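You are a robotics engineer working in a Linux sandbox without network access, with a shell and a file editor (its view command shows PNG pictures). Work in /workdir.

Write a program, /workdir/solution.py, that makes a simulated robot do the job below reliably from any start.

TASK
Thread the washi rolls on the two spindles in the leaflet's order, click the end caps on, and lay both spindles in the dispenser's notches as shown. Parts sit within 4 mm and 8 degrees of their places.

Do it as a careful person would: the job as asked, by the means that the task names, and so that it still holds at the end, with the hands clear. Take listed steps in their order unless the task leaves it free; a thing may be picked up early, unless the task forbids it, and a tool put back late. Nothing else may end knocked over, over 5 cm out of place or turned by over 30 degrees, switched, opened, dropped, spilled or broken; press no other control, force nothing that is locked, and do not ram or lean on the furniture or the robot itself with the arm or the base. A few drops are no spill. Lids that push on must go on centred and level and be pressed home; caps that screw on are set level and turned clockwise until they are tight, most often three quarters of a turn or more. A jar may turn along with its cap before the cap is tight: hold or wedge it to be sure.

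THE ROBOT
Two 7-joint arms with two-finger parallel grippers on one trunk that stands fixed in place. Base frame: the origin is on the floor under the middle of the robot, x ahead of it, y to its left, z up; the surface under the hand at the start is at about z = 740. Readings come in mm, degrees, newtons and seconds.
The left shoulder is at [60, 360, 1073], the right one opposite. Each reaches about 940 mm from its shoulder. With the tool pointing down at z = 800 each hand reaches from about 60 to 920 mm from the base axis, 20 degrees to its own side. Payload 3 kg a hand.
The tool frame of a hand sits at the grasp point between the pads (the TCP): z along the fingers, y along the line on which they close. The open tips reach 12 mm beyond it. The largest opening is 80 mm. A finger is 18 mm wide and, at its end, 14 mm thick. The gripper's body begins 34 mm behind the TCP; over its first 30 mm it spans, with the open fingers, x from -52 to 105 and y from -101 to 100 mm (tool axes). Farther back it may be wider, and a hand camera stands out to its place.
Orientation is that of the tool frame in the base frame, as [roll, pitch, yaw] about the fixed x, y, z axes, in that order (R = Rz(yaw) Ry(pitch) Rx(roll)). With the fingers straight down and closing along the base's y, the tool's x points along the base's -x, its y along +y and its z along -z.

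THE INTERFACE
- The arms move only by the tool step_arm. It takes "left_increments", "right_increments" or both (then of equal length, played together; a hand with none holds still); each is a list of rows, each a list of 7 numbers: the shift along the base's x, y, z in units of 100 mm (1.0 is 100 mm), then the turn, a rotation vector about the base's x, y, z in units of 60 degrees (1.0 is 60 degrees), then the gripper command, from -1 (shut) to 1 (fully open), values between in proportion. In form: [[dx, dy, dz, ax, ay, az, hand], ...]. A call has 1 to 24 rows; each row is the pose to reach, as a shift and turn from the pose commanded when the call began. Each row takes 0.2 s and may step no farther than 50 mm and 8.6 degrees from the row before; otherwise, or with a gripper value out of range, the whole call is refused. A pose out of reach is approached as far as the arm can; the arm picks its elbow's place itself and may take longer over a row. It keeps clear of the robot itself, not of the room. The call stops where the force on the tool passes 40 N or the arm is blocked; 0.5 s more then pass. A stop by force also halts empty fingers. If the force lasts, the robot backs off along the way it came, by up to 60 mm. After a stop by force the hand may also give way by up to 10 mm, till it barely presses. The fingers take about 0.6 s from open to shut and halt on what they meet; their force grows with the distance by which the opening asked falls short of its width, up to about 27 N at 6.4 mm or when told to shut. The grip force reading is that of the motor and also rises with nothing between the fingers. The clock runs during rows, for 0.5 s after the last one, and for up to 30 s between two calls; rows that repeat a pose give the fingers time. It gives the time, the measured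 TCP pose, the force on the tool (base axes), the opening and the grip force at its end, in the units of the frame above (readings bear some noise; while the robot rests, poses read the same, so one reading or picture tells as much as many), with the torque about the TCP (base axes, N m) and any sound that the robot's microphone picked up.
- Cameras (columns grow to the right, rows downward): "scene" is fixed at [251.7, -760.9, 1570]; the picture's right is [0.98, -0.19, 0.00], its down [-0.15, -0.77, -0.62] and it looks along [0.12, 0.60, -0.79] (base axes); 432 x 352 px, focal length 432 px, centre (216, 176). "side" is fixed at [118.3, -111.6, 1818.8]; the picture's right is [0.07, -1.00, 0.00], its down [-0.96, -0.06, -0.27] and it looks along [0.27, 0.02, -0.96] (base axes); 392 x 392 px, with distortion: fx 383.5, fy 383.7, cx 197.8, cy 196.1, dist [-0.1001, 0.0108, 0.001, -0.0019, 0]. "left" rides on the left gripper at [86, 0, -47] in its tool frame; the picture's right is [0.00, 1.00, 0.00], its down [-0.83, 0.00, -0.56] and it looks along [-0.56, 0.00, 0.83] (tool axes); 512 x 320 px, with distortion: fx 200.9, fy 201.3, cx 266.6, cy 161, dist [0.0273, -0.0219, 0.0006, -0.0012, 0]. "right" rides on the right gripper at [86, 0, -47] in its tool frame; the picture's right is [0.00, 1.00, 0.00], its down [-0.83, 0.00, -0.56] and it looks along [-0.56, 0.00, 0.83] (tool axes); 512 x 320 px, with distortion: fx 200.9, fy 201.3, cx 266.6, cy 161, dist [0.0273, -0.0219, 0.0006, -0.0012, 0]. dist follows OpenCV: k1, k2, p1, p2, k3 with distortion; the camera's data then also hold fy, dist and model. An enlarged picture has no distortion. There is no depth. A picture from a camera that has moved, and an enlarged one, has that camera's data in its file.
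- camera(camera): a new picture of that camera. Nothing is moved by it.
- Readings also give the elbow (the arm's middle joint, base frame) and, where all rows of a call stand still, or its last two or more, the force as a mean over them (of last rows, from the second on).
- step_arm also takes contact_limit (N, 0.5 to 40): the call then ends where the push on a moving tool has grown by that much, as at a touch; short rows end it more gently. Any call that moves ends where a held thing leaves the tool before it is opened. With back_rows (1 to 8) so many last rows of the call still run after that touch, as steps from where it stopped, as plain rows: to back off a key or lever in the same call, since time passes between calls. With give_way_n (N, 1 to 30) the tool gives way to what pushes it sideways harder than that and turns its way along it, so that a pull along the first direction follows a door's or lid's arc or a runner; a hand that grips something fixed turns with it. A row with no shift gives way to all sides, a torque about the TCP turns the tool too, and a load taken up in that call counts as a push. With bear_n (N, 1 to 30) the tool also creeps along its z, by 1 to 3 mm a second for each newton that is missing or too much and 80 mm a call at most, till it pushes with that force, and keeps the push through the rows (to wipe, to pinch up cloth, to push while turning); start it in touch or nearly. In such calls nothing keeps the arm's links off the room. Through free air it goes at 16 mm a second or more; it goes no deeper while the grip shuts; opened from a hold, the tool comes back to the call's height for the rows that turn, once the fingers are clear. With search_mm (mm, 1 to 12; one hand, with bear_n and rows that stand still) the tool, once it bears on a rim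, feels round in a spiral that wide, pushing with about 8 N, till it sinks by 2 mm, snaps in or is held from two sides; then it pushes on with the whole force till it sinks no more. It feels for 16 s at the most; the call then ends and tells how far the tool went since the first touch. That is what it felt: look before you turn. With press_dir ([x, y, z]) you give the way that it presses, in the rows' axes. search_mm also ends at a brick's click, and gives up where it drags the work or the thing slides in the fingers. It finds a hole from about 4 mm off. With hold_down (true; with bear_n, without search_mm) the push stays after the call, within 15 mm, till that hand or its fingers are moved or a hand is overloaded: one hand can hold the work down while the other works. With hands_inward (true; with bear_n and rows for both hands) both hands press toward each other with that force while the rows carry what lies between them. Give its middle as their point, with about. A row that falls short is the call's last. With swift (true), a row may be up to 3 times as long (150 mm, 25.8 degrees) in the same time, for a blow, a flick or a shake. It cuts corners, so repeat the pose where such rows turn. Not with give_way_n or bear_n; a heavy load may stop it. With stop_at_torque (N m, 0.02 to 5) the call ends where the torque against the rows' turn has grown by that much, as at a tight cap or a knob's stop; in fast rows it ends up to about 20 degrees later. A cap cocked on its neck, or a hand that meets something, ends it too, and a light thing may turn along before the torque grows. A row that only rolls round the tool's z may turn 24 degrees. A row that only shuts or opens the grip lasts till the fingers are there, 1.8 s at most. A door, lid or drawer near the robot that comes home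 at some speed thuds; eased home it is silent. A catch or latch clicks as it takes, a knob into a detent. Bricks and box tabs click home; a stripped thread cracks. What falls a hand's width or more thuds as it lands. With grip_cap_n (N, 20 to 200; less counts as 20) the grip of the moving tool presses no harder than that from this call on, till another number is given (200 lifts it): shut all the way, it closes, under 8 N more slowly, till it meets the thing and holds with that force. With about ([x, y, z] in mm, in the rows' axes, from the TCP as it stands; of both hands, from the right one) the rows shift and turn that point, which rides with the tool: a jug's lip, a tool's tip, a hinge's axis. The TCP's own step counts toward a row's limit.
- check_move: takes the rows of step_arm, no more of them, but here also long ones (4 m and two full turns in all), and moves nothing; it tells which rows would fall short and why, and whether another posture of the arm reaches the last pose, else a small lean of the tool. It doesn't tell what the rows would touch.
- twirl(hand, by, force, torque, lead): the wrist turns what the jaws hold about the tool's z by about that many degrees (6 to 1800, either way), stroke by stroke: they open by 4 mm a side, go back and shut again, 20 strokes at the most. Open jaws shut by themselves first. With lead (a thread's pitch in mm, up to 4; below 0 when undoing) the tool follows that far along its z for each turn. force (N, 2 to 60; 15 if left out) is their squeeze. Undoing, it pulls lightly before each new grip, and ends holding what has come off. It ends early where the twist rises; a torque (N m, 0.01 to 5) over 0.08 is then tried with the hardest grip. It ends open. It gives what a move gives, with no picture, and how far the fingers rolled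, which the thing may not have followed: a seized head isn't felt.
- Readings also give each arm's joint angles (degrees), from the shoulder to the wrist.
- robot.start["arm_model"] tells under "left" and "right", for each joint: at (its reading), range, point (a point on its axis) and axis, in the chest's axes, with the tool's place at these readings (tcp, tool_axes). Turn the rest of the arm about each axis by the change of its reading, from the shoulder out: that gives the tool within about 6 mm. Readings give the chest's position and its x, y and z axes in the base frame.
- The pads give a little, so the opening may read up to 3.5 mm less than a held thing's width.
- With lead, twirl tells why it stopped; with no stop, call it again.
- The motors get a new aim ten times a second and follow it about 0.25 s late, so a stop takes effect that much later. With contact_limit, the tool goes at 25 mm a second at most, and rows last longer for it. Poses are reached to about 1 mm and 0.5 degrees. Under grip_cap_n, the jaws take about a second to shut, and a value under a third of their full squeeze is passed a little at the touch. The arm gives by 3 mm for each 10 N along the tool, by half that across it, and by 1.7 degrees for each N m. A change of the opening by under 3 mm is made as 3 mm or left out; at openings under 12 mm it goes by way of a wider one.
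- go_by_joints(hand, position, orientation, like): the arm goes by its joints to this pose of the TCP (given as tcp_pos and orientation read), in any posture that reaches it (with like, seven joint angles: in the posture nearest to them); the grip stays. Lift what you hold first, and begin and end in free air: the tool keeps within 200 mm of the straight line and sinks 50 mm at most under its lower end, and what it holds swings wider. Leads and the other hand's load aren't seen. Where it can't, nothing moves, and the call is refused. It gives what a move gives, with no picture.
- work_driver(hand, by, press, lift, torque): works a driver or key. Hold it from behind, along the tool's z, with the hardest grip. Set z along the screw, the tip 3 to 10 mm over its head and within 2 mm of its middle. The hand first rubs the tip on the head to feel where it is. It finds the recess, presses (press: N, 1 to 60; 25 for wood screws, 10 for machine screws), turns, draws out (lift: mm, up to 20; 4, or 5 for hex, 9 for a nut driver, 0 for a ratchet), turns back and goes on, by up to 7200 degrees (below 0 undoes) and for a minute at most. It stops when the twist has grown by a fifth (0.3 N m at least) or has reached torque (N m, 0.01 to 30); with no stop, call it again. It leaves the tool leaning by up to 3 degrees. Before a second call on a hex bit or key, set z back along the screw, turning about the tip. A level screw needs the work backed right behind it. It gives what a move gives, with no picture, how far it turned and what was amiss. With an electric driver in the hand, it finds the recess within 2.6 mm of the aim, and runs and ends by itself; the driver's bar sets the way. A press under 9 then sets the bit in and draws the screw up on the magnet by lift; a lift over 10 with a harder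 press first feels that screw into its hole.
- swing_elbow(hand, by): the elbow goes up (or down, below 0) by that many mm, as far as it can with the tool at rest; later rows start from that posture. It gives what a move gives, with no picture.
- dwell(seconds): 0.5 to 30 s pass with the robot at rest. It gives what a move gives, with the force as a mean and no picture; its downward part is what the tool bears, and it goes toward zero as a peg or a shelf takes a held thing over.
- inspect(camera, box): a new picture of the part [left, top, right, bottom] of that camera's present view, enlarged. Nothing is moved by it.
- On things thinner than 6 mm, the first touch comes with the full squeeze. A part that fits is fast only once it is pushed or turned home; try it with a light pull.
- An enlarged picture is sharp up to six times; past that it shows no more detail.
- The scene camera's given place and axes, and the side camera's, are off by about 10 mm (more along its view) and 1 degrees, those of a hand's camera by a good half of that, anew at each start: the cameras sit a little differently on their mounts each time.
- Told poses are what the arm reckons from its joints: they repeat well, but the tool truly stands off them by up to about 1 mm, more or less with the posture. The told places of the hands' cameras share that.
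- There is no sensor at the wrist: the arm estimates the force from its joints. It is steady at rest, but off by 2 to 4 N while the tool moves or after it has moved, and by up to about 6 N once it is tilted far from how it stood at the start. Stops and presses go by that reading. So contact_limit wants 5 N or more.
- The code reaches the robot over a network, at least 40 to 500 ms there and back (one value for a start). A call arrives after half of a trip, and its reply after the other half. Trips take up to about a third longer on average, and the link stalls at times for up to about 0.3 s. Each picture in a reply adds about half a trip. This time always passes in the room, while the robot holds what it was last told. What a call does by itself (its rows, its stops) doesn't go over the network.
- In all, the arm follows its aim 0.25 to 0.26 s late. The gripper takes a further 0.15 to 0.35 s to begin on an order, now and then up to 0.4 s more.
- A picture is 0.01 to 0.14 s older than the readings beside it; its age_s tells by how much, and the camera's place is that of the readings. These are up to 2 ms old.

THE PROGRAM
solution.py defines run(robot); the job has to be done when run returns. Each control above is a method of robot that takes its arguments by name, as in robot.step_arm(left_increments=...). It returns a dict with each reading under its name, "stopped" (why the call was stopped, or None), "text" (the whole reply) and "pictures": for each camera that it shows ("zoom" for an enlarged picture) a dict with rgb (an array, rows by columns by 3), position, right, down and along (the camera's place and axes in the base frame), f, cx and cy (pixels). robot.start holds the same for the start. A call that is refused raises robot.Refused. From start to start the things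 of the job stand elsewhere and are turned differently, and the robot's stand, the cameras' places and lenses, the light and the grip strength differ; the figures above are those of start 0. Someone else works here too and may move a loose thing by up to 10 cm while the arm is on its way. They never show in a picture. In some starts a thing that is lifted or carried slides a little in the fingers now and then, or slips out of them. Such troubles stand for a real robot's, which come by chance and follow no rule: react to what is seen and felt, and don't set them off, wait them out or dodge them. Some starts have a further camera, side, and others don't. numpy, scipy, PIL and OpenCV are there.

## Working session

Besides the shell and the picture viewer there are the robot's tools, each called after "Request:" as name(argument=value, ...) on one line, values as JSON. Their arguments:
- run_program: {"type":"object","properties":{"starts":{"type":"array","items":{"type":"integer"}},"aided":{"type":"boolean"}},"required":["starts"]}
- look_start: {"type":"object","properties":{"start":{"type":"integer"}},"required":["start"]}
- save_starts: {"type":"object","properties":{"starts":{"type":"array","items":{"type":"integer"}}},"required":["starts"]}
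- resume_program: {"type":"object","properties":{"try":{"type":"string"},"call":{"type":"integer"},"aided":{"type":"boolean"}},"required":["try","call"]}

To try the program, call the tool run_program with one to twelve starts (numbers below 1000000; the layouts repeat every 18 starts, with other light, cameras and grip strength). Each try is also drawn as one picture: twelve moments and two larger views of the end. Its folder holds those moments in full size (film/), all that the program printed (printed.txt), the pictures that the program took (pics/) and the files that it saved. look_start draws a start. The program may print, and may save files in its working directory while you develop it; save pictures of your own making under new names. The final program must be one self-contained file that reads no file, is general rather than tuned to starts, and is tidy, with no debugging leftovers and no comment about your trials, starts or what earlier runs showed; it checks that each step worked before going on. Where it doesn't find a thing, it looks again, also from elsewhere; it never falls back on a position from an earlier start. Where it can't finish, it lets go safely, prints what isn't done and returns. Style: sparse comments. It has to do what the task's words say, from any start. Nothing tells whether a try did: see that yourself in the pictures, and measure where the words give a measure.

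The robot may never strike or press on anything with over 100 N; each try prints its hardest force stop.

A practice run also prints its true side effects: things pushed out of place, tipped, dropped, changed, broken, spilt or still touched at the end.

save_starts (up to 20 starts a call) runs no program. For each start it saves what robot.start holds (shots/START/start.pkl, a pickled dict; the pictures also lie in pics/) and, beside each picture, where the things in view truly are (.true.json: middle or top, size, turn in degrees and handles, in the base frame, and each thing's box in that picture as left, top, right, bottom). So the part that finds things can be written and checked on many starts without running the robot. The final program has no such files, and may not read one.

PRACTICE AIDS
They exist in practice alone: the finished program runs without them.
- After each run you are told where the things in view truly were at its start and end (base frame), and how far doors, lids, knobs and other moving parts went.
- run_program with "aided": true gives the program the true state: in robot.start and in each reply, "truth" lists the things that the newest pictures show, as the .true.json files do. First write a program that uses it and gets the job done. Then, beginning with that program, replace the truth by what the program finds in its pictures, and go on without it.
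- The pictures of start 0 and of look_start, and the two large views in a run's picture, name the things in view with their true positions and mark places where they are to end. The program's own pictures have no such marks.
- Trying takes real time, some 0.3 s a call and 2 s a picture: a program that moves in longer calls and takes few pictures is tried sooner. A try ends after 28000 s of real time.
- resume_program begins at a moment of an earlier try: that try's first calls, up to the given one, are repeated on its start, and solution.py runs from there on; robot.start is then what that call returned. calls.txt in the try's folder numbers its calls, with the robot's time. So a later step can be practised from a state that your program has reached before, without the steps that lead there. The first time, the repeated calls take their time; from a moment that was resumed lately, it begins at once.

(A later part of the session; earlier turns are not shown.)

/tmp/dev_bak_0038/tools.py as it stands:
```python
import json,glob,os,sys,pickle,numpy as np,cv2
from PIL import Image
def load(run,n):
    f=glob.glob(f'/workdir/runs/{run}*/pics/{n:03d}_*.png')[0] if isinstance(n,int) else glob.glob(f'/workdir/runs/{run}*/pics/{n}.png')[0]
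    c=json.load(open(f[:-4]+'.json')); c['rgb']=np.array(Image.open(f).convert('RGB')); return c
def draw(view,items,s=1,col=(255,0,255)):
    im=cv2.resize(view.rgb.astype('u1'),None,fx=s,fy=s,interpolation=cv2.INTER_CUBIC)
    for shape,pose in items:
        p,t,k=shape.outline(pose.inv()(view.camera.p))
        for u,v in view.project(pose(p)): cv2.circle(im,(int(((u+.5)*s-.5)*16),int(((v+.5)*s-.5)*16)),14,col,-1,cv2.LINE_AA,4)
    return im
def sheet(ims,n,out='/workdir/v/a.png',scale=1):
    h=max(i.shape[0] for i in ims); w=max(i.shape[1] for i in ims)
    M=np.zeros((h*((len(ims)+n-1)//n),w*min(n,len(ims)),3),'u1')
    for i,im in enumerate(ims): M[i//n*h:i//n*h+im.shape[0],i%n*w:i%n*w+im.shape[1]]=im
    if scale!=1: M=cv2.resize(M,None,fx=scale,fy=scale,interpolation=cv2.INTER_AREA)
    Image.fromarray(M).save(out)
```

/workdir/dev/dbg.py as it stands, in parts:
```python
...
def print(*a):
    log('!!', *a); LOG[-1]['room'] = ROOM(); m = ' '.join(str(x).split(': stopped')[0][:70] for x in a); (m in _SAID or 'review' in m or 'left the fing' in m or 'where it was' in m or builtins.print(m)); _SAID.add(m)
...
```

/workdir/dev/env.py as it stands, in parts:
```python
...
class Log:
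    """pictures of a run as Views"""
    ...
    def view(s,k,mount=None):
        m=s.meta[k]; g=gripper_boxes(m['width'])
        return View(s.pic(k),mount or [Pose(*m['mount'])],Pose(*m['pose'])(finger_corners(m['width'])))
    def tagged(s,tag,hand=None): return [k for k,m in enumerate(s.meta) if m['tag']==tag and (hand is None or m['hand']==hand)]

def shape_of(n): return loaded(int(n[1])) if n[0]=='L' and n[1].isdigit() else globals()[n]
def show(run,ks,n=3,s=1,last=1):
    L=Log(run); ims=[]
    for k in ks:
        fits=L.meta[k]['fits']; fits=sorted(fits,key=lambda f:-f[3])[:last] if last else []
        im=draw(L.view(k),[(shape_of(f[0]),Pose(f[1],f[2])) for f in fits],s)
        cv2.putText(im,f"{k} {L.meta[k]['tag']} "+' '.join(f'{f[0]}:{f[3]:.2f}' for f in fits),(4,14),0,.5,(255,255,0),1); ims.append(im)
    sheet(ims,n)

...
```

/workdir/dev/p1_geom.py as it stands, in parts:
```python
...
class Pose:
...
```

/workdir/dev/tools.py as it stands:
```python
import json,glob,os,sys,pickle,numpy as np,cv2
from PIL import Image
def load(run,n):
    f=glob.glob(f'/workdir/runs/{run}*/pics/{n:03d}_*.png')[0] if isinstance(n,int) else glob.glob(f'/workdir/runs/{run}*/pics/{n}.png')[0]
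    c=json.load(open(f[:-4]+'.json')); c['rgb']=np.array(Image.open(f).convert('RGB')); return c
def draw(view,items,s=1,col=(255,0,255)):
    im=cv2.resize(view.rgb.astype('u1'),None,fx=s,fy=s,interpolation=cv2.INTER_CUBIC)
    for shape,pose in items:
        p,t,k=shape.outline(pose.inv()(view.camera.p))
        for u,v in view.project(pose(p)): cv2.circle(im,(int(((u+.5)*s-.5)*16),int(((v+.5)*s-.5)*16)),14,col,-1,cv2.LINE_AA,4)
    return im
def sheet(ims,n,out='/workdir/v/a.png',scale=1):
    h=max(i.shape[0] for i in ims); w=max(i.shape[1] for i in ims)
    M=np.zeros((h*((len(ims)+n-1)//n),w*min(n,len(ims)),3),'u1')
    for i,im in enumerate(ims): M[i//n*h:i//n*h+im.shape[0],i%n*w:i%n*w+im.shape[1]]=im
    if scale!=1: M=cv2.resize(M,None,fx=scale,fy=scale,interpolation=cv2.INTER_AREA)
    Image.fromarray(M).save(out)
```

View /workdir/v/a.png

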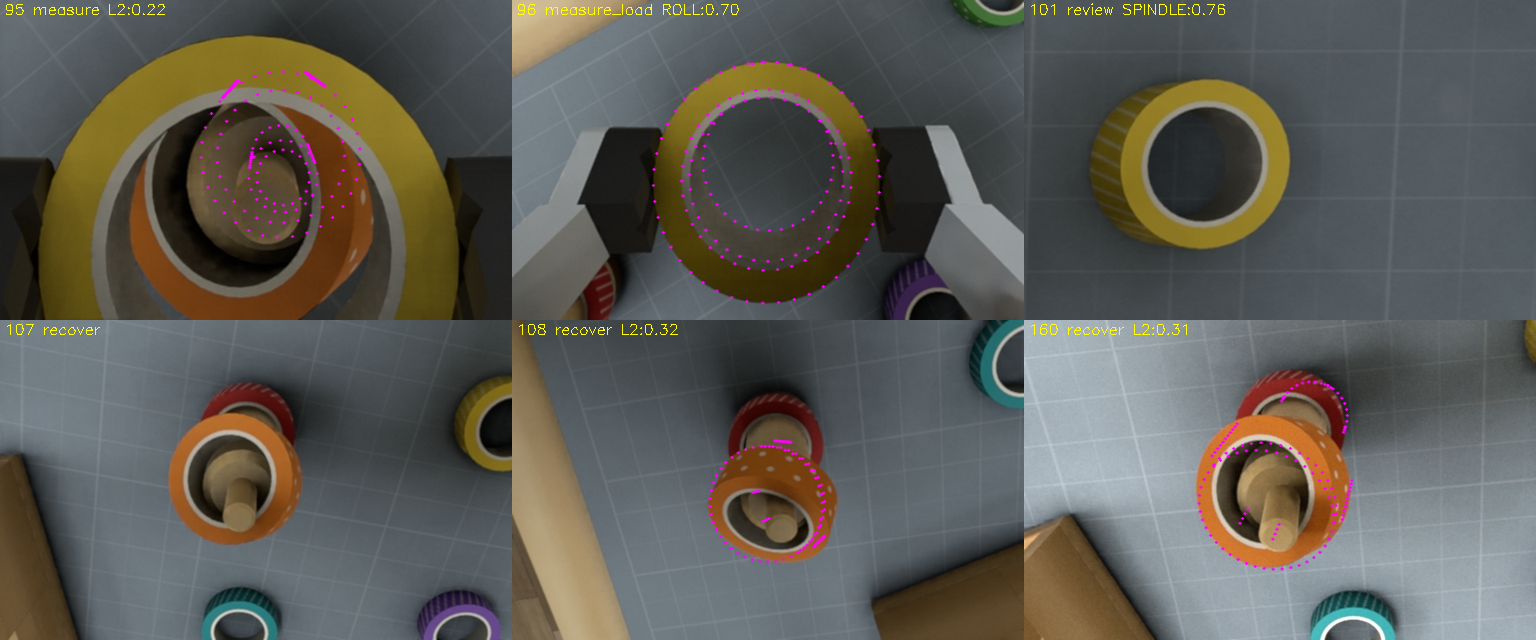

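```bash
cd /workdir/dev; D=../runs/016_start4045; n=$(grep -n '> thread spindle orange' $D/log.txt | head -1 | cut -d: -f1); sed -n "$n,322p" $D/log.txt | cut -c1-170;  python3 - <<'E'
from env import *
L=Log('016_start4045')
show('016_start4045',[84,85,86,87,88,89],3)
E
```

```text
> thread spindle orange roll
> stand spindle
  < move orange roll cost 2.6 right side 160 pitch 20 cpu0.4
> take orange roll
   #163 r t174 [388.4, -465.3, 896.9] [180, -20, 160] Fz-1.1 w57.7 J[-5, -5, -12, 151, 0, 53, 2]  
      fit measure pic83 ROLL [ 386.7 -464.7  749.1] ax[-0.1  0.  57.3] d[-0.5 -0.2  0.9] s=0.93
      tape  orange 0.03 yellow 0.33 tape[233.6 133.4  49.9] core[241.4 229.9 207.9] at[ 386.7 -464.7  749.1]
   #166 r t180 [388.1, -464.5, 788.2] [-180, -20, 160] Fz1.3 w57.7 J[-6, 13, -10, 151, 6, 35, -2]  
      fit measure pic84 ROLL [ 386.4 -465.1  749.2] ax[ 0.1 -0.  57.3] d[-0.3 -0.3  0.1] s=0.89
      tape  orange 0.03 yellow 0.32 tape[159.4  84.2  22.8] core[164.2 154.7 135.9] at[ 386.4 -465.1  749.2]
   #168 r t181 [387.1, -465.0, 766.1] [-180, -20, 160] Fz0.1 w57.7 J[-6, 17, -9, 150, 7, 32, -3]  
   #169 r t183 [387.1, -465.0, 766.2] [-180, -20, 160] Fz0.2 w43.3 J[-6, 17, -9, 150, 7, 32, -3]  
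   #170 r t184 [387.2, -465.7, 786.2] [-180, -20, 160] Fz-0.8 w43.3 J[-6, 13, -10, 151, 6, 35, -2]  
   #171 r t185 [387.0, -465.8, 899.4] [-180, -20, 160] Fz-1.8 w43.3 J[-6, -6, -12, 152, 0, 54, 2]  
   #172 r t189 [406.7, 23.4, 899.0] [180, -20, -150] Fz0.0 w43.3 J[30, 19, 16, 118, 0, 62, 16]  
      fit measure_load pic85 ROLL [406.2  23.1 882.4] ax[ 0.2 -0.  57.3] d[-0.   0.3  0.4] s=0.73
      fit measure pic86 L1 [406.5  22.3 749.7] ax[-0.1 -0.2 57.3] d[0.  0.1 0.2] s=0.78
   #175 r t190 [407.0, 22.5, 887.3] [180, -20, -150] Fz1.1 w43.3 J[30, 20, 15, 118, 0, 60, 16]  
      fit measure_load pic87 ROLL [406.5  22.4 870.4] ax[ 0.1 -0.1 57.3] d[-0.1  0.2 -0.2] s=0.71
      fit measure pic88 L1 [406.5  22.6 749.6] ax[-0.2 -0.4 57.3] d[ 0.   0.3 -0.1] s=0.70
   #178 r t191 [406.8, 22.3, 887.3] [180, -20, -150] Fz1.0 w43.3 J[30, 20, 16, 119, 0, 60, 16]  
   #179 r t194 [406.8, 21.9, 842.2] [180, -20, -150] Fz-1.0 w43.3 J[31, 25, 15, 119, 0, 54, 16]  
      fit measure_load pic89 ROLL [406.4  21.8 825.3] ax[-0.1 -0.5 57.3] d[ 0.1 -0.1 -0.1] s=0.85
> release right
   #181 r t196 [406.8, 21.9, 842.3] [180, -20, -150] Fz-0.9 w54.3 J[31, 25, 15, 119, 0, 54, 16]  
   #182 r t197 [406.4, 22.3, 862.1] [180, -20, -150] Fz-0.7 w54.3 J[30, 22, 15, 119, 0, 57, 16]  
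   #183 r t198 [406.6, 21.8, 897.9] [180, -20, -150] Fz-0.9 w54.3 J[30, 18, 16, 119, 0, 61, 16]  
      fit confirm pic90 ROLL [406.4  21.8 781.2] ax[ 0.1  0.2 57.3] d[-0.  -0.5 -0.5] s=0.84
> thread spindle yellow roll
> stand spindle
  < move yellow roll cost 13.0 left side -140 pitch 45 cpu2.2
> take yellow roll
   #185 r t204 [560.3, -557.3, 1060.0] [180, 0, -180] Fz0.2 w54.3 J[-7, -1, -14, 121, 0, 59, -21]  
   #186g r t205 [560.2, -557.2, 1060.2] [-180, 0, -180] Fz0.4 w54.3 J[-7, -1, -14, 121, 0, 59, -21]  
   #187 l t207 [523.3, 195.1, 988.5] [-180, -20, -162] Fz-1.4 w57.9 J[8, 5, 7, 122, 11, 69, 28]  
   #188 l t209 [454.9, 83.0, 915.9] [179, -40, -144] Fz-0.8 w57.9 J[11, 14, 12, 125, 33, 67, 39]  
   #189 l t210 [434.3, 59.3, 897.7] [180, -45, -140] Fz-2.6 w57.9 J[11, 16, 14, 128, 41, 64, 38]  
      fit measure pic92 ROLL [432.3  57.4 748.9] ax[ 0.3  0.1 57.3] d[-0.  -0.1 -0.1] s=0.84
      tape  yellow 0.02 orange 0.28 tape[167.  145.   50.5] core[168.4 164.7 154.5] at[432.3  57.4 748.9]
   #192 l t215 [433.7, 59.2, 787.9] [180, -45, -140] Fz-1.3 w57.9 J[12, 31, 14, 125, 42, 53, 31]  
```

View /workdir/v/a.png

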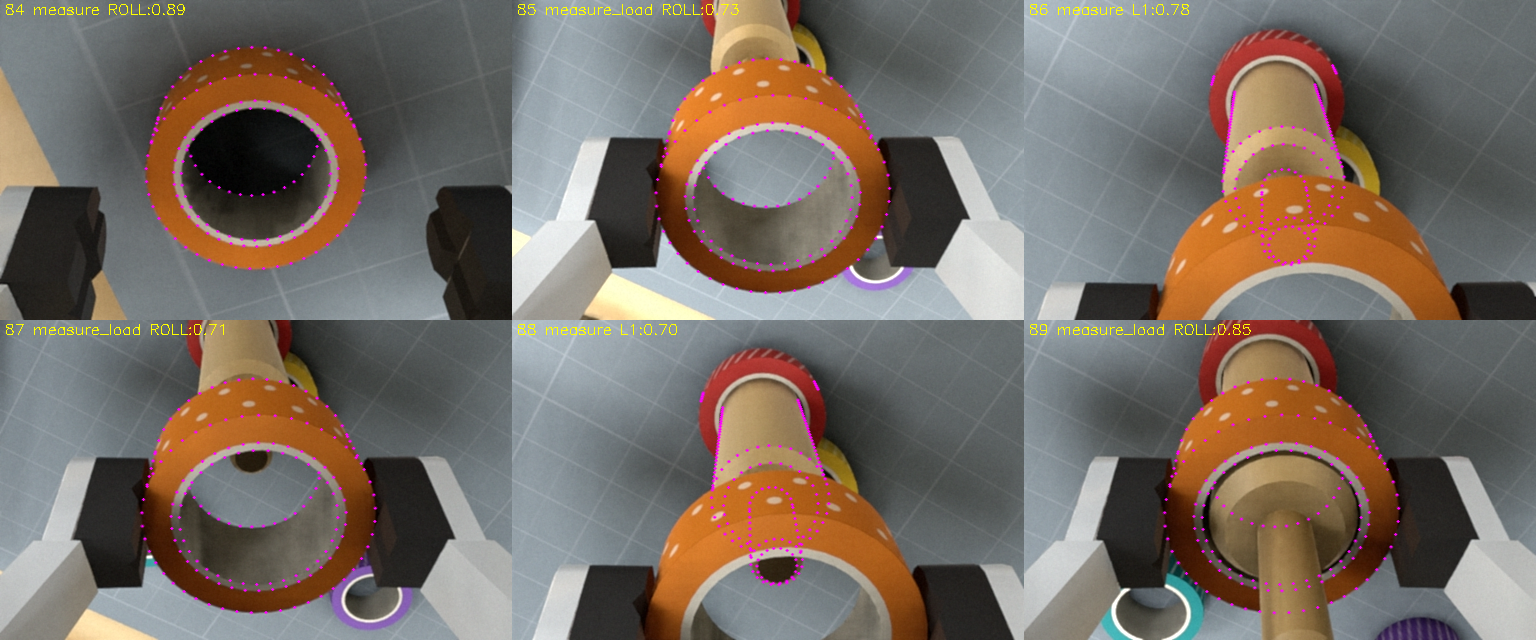

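```bash
cd /workdir/dev; python3 - <<'E'
from env import *
show('016_start4045',[90,91,92,94,167,176],3)
E
grep -n 'heard' ../runs/016_start4045/log.txt | cut -c1-200 | head
```

```text
1127:   #576 l t770 [409.0, 22.0, 865.1] [-180, -1, 140] Fz1.3 w16.0 J[26, 11, 17, 139, -5, 30, 7] stopped in row 11 (left hand): TOUCH {'heard': 'snap'}
1170:   #607 l t812 [406.5, -207.6, 865.0] [180, 0, 120] Fz1.0 w16.0 J[40, 36, 20, 100, -17, 45, 9] stopped in row 12 (left hand): TOUCH {'heard': 'snap'}
```

View /workdir/v/a.png

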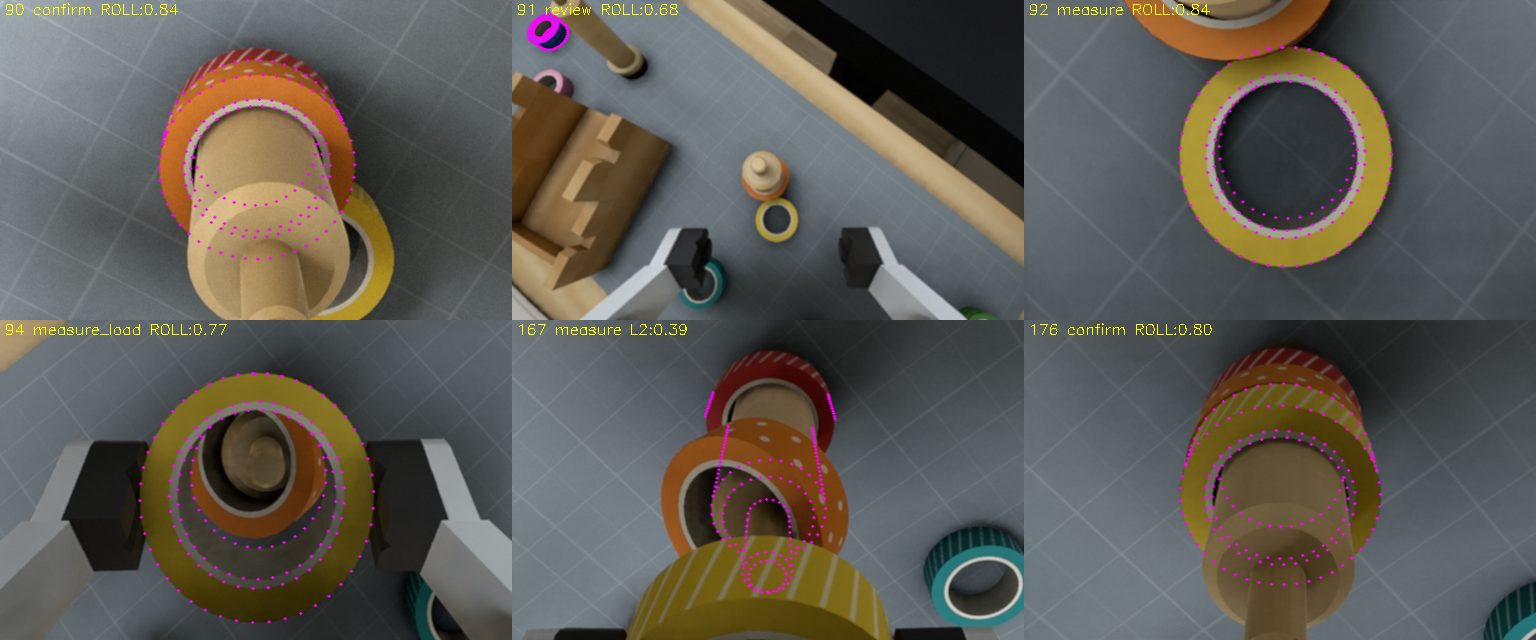

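```bash
cd /workdir/dev; D=../runs/016_start6063; sed -n "692,775p" $D/log.txt | grep -v 'fit measure_load' | cut -c1-170; sed -n '728,735p' $D/log.txt | cut -c1-150;  python3 - <<'E'
from env import *
L=Log('016_start6063')
ks=[k for k in L.tagged('measure_load') if L.meta[k]['fits'] and L.meta[k]['fits'][0][0]=='L6']
print([(k,round(max(f[3] for f in L.meta[k]['fits']),2)) for k in ks])
bad=[k for k in ks if max(f[3] for f in L.meta[k]['fits'])<.3]
show('016_start6063',[bad[0]-1,bad[0],bad[1],bad[2],bad[3],ks[-1]],3)
E
```

```text
   #449 l t753 [539.2, 226.0, 794.2] [-180, 0, -179] Fz2.3 w58.3 J[1, 23, 12, 136, -13, 21, 26]  
      fit measure pic185 L6 [484.8 225.  769.7] ax[57.3  1.   0.5] d[-0.1  0.1 -0.1] s=0.68
   #451 l t756 [539.5, 225.9, 773.1] [180, 0, -179] Fz1.0 w58.3 J[3, 26, 10, 135, -15, 18, 27]  
   #452 l t758 [539.3, 225.9, 773.2] [180, 0, -179] Fz1.1 w42.9 J[3, 26, 10, 135, -15, 18, 27]  
   #453 l t759 [538.4, 225.8, 792.6] [180, 0, -179] Fz-2.4 w42.9 J[2, 23, 11, 136, -13, 20, 26]  
   #454 l t761 [538.4, 226.0, 907.9] [180, 0, -179] Fz-3.7 w42.9 J[-1, 6, 17, 138, -3, 35, 19]  
   #455 l t765 [525.2, -9.4, 908.2] [180, 0, 91] Fz-0.9 w42.9 J[4, 24, 34, 117, -19, 44, -37]  
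      fit measure pic187 DISPENSER [561.9 -12.3 749. ] ax[ 0.5  0.1 57.3] d[-0.2  0.2 -0.1] s=0.78
   #458 l t770 [525.7, -7.9, 835.4] [180, 0, 91] Fz-0.7 w42.9 J[8, 32, 29, 116, -25, 37, -34]  
      fit measure pic189 DISPENSER [562.1 -12.4 748.9] ax[ 0.4  0.2 57.3] d[ 0.1 -0.2 -0.1] s=0.75
   #461 l t774 [526.3, -8.5, 835.4] [180, 1, 91] Fz-1.0 w42.9 J[8, 32, 30, 117, -25, 36, -34]  
   #462 l t777 [526.8, -8.1, 797.7] [180, 1, 91] Fz0.6 w42.9 J[10, 36, 27, 116, -28, 32, -32]  
!! the spindle can't be made out in the fingers
> set_down left
   #464 l t780 [526.6, -8.0, 908.7] [-180, 1, 91] Fz-2.1 w42.9 J[4, 23, 34, 117, -18, 43, -38]  
   #465 l t784 [538.0, 228.7, 907.7] [180, 1, -180] Fz-1.2 w42.9 J[-3, 6, 18, 138, -3, 34, 18]  
   #467 l t790 [538.5, 227.0, 786.3] [-180, 1, -180] Fz-0.2 w42.9 J[2, 24, 11, 136, -15, 19, 26]  
   #468 l t793 [538.4, 226.3, 773.2] [-180, 0, -179] Fz0.4 w42.9 J[0, 26, 12, 136, -17, 18, 28] stopped in row 5 (left hand): TOUCH 
> release left
   #469 l t794 [539.0, 227.0, 773.2] [-180, 0, -179] Fz0.1 w54.0 J[0, 26, 12, 135, -17, 18, 28]  
   #470 l t796 [538.8, 227.3, 792.6] [-180, 0, -179] Fz-1.1 w54.0 J[0, 23, 13, 136, -15, 20, 27]  
   #471 l t798 [537.8, 226.9, 896.4] [-180, 0, -180] Fz-1.2 w54.0 J[-5, 8, 20, 138, -4, 33, 19]  
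   #472 l t799 [537.9, 226.8, 896.2] [-180, 0, -180] Fz-1.1 w64.0 J[-5, 8, 20, 138, -5, 33, 19]  
> lay spindle
  < move spindle cost 1.7 left side -180 pitch 0 cpu0.1
> take spindle
   #473 l t801 [539.5, 226.8, 894.9] [180, 0, 180] Fz-0.5 w57.8 J[-4, 8, 20, 137, -5, 34, 19]  
      fit measure pic193 L6 [485.1 224.8 770.5] ax[57.3  0.1  0.1] d[ 0.6 -1.4  0.5] s=0.56
   #476 l t808 [540.3, 224.6, 795.0] [180, 0, 180] Fz0.4 w57.8 J[0, 23, 13, 136, -15, 21, 27]  
      fit measure pic194 L6 [484.8 224.6 770.3] ax[57.3 -0.4 -0. ] d[-0.3 -0.1 -0.2] s=0.65
   #478 l t810 [539.3, 225.0, 773.6] [180, 0, 180] Fz0.9 w57.8 J[1, 26, 12, 135, -17, 19, 27]  
   #479 l t813 [539.6, 224.0, 773.2] [180, 0, 180] Fz-0.1 w43.2 J[1, 27, 11, 135, -17, 19, 28]  
   #461 l t774 [526.3, -8.5, 835.4] [180, 1, 91] Fz-1.0 w42.9 J[8, 32, 30, 117, -25, 36, -34]  
   #462 l t777 [526.8, -8.1, 797.7] [180, 1, 91] Fz0.6 w42.9 J[10, 36, 27, 116, -28, 32, -32]  
      fit measure_load pic190 L6 [524.9  45.6 794.6] ax[  0.8 -57.3   0.2] d[-0.9  0.2  1. ] s=0.29
      fit measure_load pic190 L6 [526.3  45.2 788.3] ax[ -0.2 -57.3  -0.9] d[ 0.5 -0.   0.7] s=0.17
      fit measure_load pic190 L6 [524.9  50.7 794.7] ax[  0.9 -57.3  -0.4] d[-0.8 -0.6  1.2] s=0.10
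      fit measure_load pic190 L6 [525.   40.1 794.5] ax[  0.8 -57.3  -0.3] d[-0.8  0.7  0.8] s=0.26
      fit measure_load pic190 L6 [524.5  45.3 798.9] ax[  1.  -57.3   1.1] d[-1.2 -0.1 -0.7] s=0.11
      fit measure_load pic190 L6 [525.   45.  804.9] ax[  0.8 -56.1 -11.6] d[-0.7 -0.   0.1] s=0.02
[(182, 0.68), (186, 0.62), (188, 0.57), (190, 0.29), (191, 0.82), (195, 0.57), (197, 0.51), (199, 0.26), (200, 0.8), (204, 0.62), (206, 0.55), (208, 0.27), (209, 0.82), (213, 0.64), (215, 0.58), (217, 0.28), (218, 0.83), (222, 0.61), (224, 0.57), (226, 0.28), (227, 0.82), (231, 0.57), (233, 0.55), (235, 0.34), (241, 0.58), (245, 0.71), (247, 0.62), (249, 0.35)]
```

View /workdir/v/a.png

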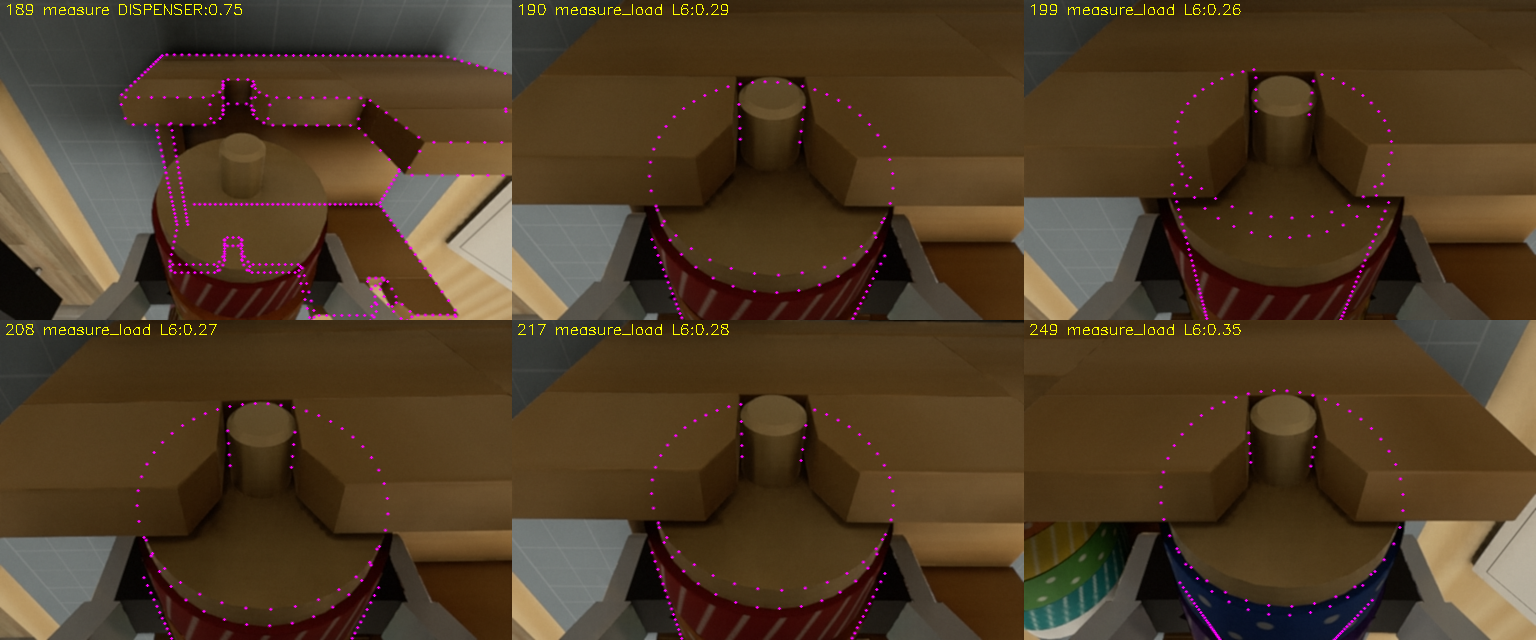

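```bash
cd /workdir/dev; cat t_sc.py; python3 t_sc.py '01[56]' | cut -c1-260; grep -n 'J\[' ../runs/016_start1018/log.txt | sed -n '/#52[6-9]/p;/#530/p' | cut -c1-150; grep -n "DISPENSER" ../runs/016_start7072/log.txt | head -12 | cut -c1-140;  grep -n "isn't where" -B3 ../runs/016_start5054/log.txt | cut -c1-150 | tail -5
```

```text
exec(open('env.py').read())
import collections,re
pat=sys.argv[1]
S=collections.defaultdict(list); tapes=[]
for d in sorted(glob.glob(f'/workdir/runs/{pat}*')):
    L=Log(os.path.basename(d))
    for k,m in enumerate(L.meta):
        if m['tag'] in('measure','measure_load','confirm') and m['fits']:
            f=max(m['fits'],key=lambda f:f[3]); S[m['tag'],f[0] if f[0][0]!='L' or f[0]=='L6' else 'Ln'].append((round(f[3],2),d.split('start')[-1],k,len(m['fits'])))
    for l in open(d+'/log.txt'):
        if g:=re.match(r'\s+tape \w* (\w+) (\S+) (\w+) (\S+)',l): tapes.append((round(float(g[4])-float(g[2]),2),g[1],g[3],d.split('start')[-1]))
for k,v in sorted(S.items()): v.sort(); print(k,len(v),'med',v[len(v)//2][0],' '.join(f'{a}@{b}/{c}x{n}' for a,b,c,n in v[:6]))
print(sorted(tapes)[:8])
('confirm', 'CAP') 38 med 0.77 0.58@6063/177x1 0.64@6063/167x1 0.66@2027/161x1 0.67@4045/248x1 0.68@10089/164x1 0.68@9080/161x1
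('confirm', 'L6') 57 med 0.79 0.59@10089/204x1 0.6@6063/252x1 0.68@7072/206x1 0.69@1018/209x1 0.72@10089/189x1 0.72@4035/226x1
('confirm', 'ROLL') 200 med 0.81 0.64@6053/123x1 0.67@8081/149x1 0.69@9080/143x1 0.71@6063/131x1 0.71@8071/107x1 0.72@3036/117x1
('confirm', 'SPINDLE') 39 med 0.74 0.54@10089/56x1 0.57@4045/72x1 0.58@6063/54x1 0.62@1008/56x1 0.62@4045/63x1 0.63@6053/69x1
('measure', 'CAP') 84 med 0.9 0.02@1018/168x5 0.04@8071/164x5 0.3@5054/162x5 0.82@1008/158x1 0.82@3036/166x1 0.82@6063/171x1
('measure', 'DISPENSER') 126 med 0.79 0.6@10089/200x1 0.61@6063/248x1 0.62@10089/198x1 0.67@8081/207x1 0.69@6063/246x1 0.69@6063/250x1
('measure', 'L6') 203 med 0.7 0.27@5054/185x5 0.39@6063/178x5 0.39@8081/196x5 0.4@4045/259x5 0.41@10089/175x5 0.42@8071/203x5
('measure', 'Ln') 399 med 0.65 0.22@4045/95x5 0.35@4045/169x5 0.37@10089/151x5 0.37@10089/153x5 0.38@4045/172x5 0.39@4045/167x5
('measure', 'ROLL') 426 med 0.85 0.02@5054/112x5 0.02@8081/102x5 0.03@6063/75x5 0.03@7062/78x5 0.66@8081/143x1 0.67@10089/104x1
('measure', 'SOCKET') 79 med 0.59 0.0@9080/51x1 0.27@4045/70x1 0.28@6063/52x1 0.32@10089/54x1 0.32@2027/51x1 0.34@6053/58x1
('measure', 'SPINDLE') 160 med 0.71 0.53@10089/49x5 0.54@1008/115x5 0.54@1008/117x5 0.54@10089/50x5 0.54@6063/68x5 0.55@10089/70x1
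('measure_load', 'CAP') 115 med 0.8 0.64@9080/156x1 0.64@9080/158x1 0.67@4035/196x1 0.67@4035/201x1 0.67@6053/167x1 0.67@8071/166x1
('measure_load', 'L6') 172 med 0.66 0.26@6063/199x25 0.27@6063/208x25 0.28@6063/217x25 0.28@6063/226x25 0.29@6063/190x25 0.34@6063/235x25
('measure_load', 'ROLL') 610 med 0.77 0.6@10089/78x1 0.61@10089/96x1 0.62@10089/80x1 0.62@4035/160x1 0.63@2017/83x1 0.63@4045/180x1
('measure_load', 'SPINDLE') 118 med 0.73 0.47@10089/53x25 0.49@6063/51x25 0.5@10089/55x25 0.5@6063/53x25 0.53@4045/69x25 0.58@5054/54x25
[(0.1, 'brown', 'orange', '4045'), (0.18, 'brown', 'orange', '2017'), (0.24, 'red', 'brown', '3036'), (0.24, 'red', 'brown', '9080'), (0.25, 'orange', 'yellow', '2017'), (0.25, 'red', 'brown', '10089'), (0.25, 'red', 'brown', '6063'), (0.25, 'yellow', 'orange'
745:   #526 l t725 [436.0, -110.9, 933.0] [180, -10, -177] Fz-0.6 w54.4 J[57, 21, -9, 109, 13, 56, 44]  
747:   #528 l t726 [435.7, -110.6, 932.8] [180, -10, -178] Fz-0.5 w64.3 J[57, 21, -8, 109, 13, 56, 43]  
748:   #529 l t730 [560.2, 314.8, 1059.5] [-180, 0, 180] Fz0.4 w64.3 J[37, -8, -31, 128, -4, 59, 8]  
749:   #530g l t732 [560.5, 315.0, 1059.6] [-180, 0, -180] Fz0.0 w64.3 J[5, -6, 0, 128, 0, 58, 5]  
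134:      fit find_wood pic42 DISPENSER [511.1 -46.7 749. ] ax[ 0.2  0.4 57.3] d[ 1.4 -2.2 -0.2] s=0.16
135:      fit find_wood pic42 DISPENSER [507.9 -47.4 748.6] ax[-0.2 -0.2 57.3] d[-1.8 -2.9 -0.6] s=0.17
136:      fit find_wood pic42 DISPENSER [518.  -24.2 749.4] ax[ 0.1  0.1 57.3] d[-3.4 -0.8  0.2] s=0.31
137:      fit find_wood pic42 DISPENSER [525.4 -52.9 749.3] ax[ 0.7 -1.1 57.3] d[-5.4  3.3  0.1] s=0.38
138:      fit find_wood pic42 DISPENSER [489.8 -34.5 749.3] ax[ 0.2  0.3 57.3] d[ 1.1 -1.6  0.1] s=0.08
139:      fit find_wood pic42 DISPENSER [497.6 -65.4 749.2] ax[ 0.2  0.5 57.3] d[-0.5  0.2  0. ] s=0.11
140:      fit find_wood pic42 DISPENSER [496.7 -67.1 749. ] ax[ 0.3  0.2 57.3] d[-1.4 -1.6 -0.2] s=0.20
141:      fit find_wood pic42 DISPENSER [489.  -37.  749.2] ax[ 0.1  0.1 57.3] d[ 0.3 -4.1 -0. ] s=0.09
142:      fit find_wood pic42 DISPENSER [527.  -59.4 748.9] ax[ 0.1  0.1 57.3] d[-3.8 -3.2 -0.3] s=0.77
688:      fit measure pic187 DISPENSER [526.5 -58.5 749.4] ax[-0.2  0.4 57.3] d[-0.5  0.9  0.5] s=0.72
691:      fit measure pic189 DISPENSER [526.7 -58.4 749.7] ax[-0.2  0.3 57.3] d[0.2 0.1 0.2] s=0.70
723:      fit measure pic191 DISPENSER [526.6 -58.5 749.6] ax[-0.1  0.3 57.3] d[-0.1 -0.1 -0.1] s=0.76
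--
703-      fit measure pic185 L6 [ 493.6 -213.6  768.4] ax[57.3 -0.2  0.6] d[-0.9  0.3 -0.9] s=0.13
704-      fit measure pic185 L6 [ 488.  -221.6  768.7] ax[57.3 -0.3 -0.3] d[ 0.5 -0.7 -0.5] s=0.27
705-      fit measure pic185 L6 [ 494.7 -228.3  768.7] ax[57.3  0.4  0.4] d[ 0.2 -0.4 -0.6] s=0.17
706:!! the spindle isn't where it was
```

```bash
cd /workdir/dev; grep -n 'pic16[1-4] ' ../runs/016_start5054/log.txt | cut -c1-130; grep 'tape.* brown' ../runs/016_start4045/log.txt | cut -c1-130; python3 - <<'E'
from env import *
L=Log('016_start5054'); M=Log('016_start4045')
ims=[draw(L.view(k),[(shape_of(f[0]),Pose(f[1],f[2])) for f in sorted(L.meta[k]['fits'],key=lambda f:-f[3])[:1]]) for k in (161,162,185)]
sheet(ims,3)
E
```

```text
571:      fit measure pic161 CAP [687.8 164.8 749.1] ax[ 0.1 -0.  57.3] d[ 0.2 -0.2 -0.1] s=0.88
573:      fit measure pic162 CAP [687.7 164.9 749.1] ax[ 0.1 -0.1 57.3] d[-0.1  0.1 -0. ] s=0.30
574:      fit measure pic162 CAP [695.  166.1 749.2] ax[ 0.1 -0.  57.3] d[0.2 1.3 0. ] s=0.09
575:      fit measure pic162 CAP [687.7 171.8 749.1] ax[ 0.1 -0.  57.3] d[-0.1  0.  -0. ] s=0.02
576:      fit measure pic162 CAP [680.4 163.3 749.1] ax[ 0.  -0.  57.3] d[-0.4 -1.5 -0. ] s=0.14
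577:      fit measure pic162 CAP [687.8 157.8 749.1] ax[ 0.1 -0.  57.3] d[0. 0. 0.] s=0.00
583:      fit measure_load pic163 CAP [501.8 132.3 883.4] ax[ 0.5 -0.1 57.3] d[ 0.1 -1.2 -0.2] s=0.80
584:      fit measure pic164 L5 [502.2 133.8 749.5] ax[ 0.4 -0.2 57.3] d[ 0.1  0.2 -0. ] s=0.55
585:      fit measure pic164 L5 [510.8 132.  749.7] ax[ 0.5 -0.6 57.3] d[ 1.8 -1.6  0.2] s=0.24
586:      fit measure pic164 L5 [502.3 140.8 749.6] ax[ 0.3 -0.5 57.3] d[0.3 0.2 0. ] s=0.11
587:      fit measure pic164 L5 [495.3 134.7 749.6] ax[ 0.3 -0.5 57.3] d[0.3 1.1 0.1] s=0.14
588:      fit measure pic164 L5 [503.2 125.7 749.7] ax[ 0.3 -0.3 57.3] d[ 1.1 -0.9  0.1] s=0.13
      tape identify red 0.02 brown 0.35 tape[172.2  61.   58. ] core[214.1 210.  199.7] at[343.2  44.8 748.8]
      tape identify brown 0.15 orange 0.25 tape[185.3 129.   90.2] core[254.8 254.7 254.3] at[ 498.2 -492.   748.8]
      tape  red 0.02 brown 0.36 tape[212.3  71.3  64.7] core[254.8 254.3 241.1] at[343.   44.  749.2]
      tape  red 0.02 brown 0.33 tape[152.9  40.3  34.6] core[196.2 187.5 170.8] at[343.   44.  749.1]
      tape  brown 0.03 red 0.37 tape[132.   85.7  52.3] core[254.7 248.6 224.6] at[ 498.7 -491.2  749. ]
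      tape  brown 0.07 red 0.40 tape[75.3 42.4 20.8] core[161.  152.6 132.4] at[ 498.4 -491.3  748.9]
```

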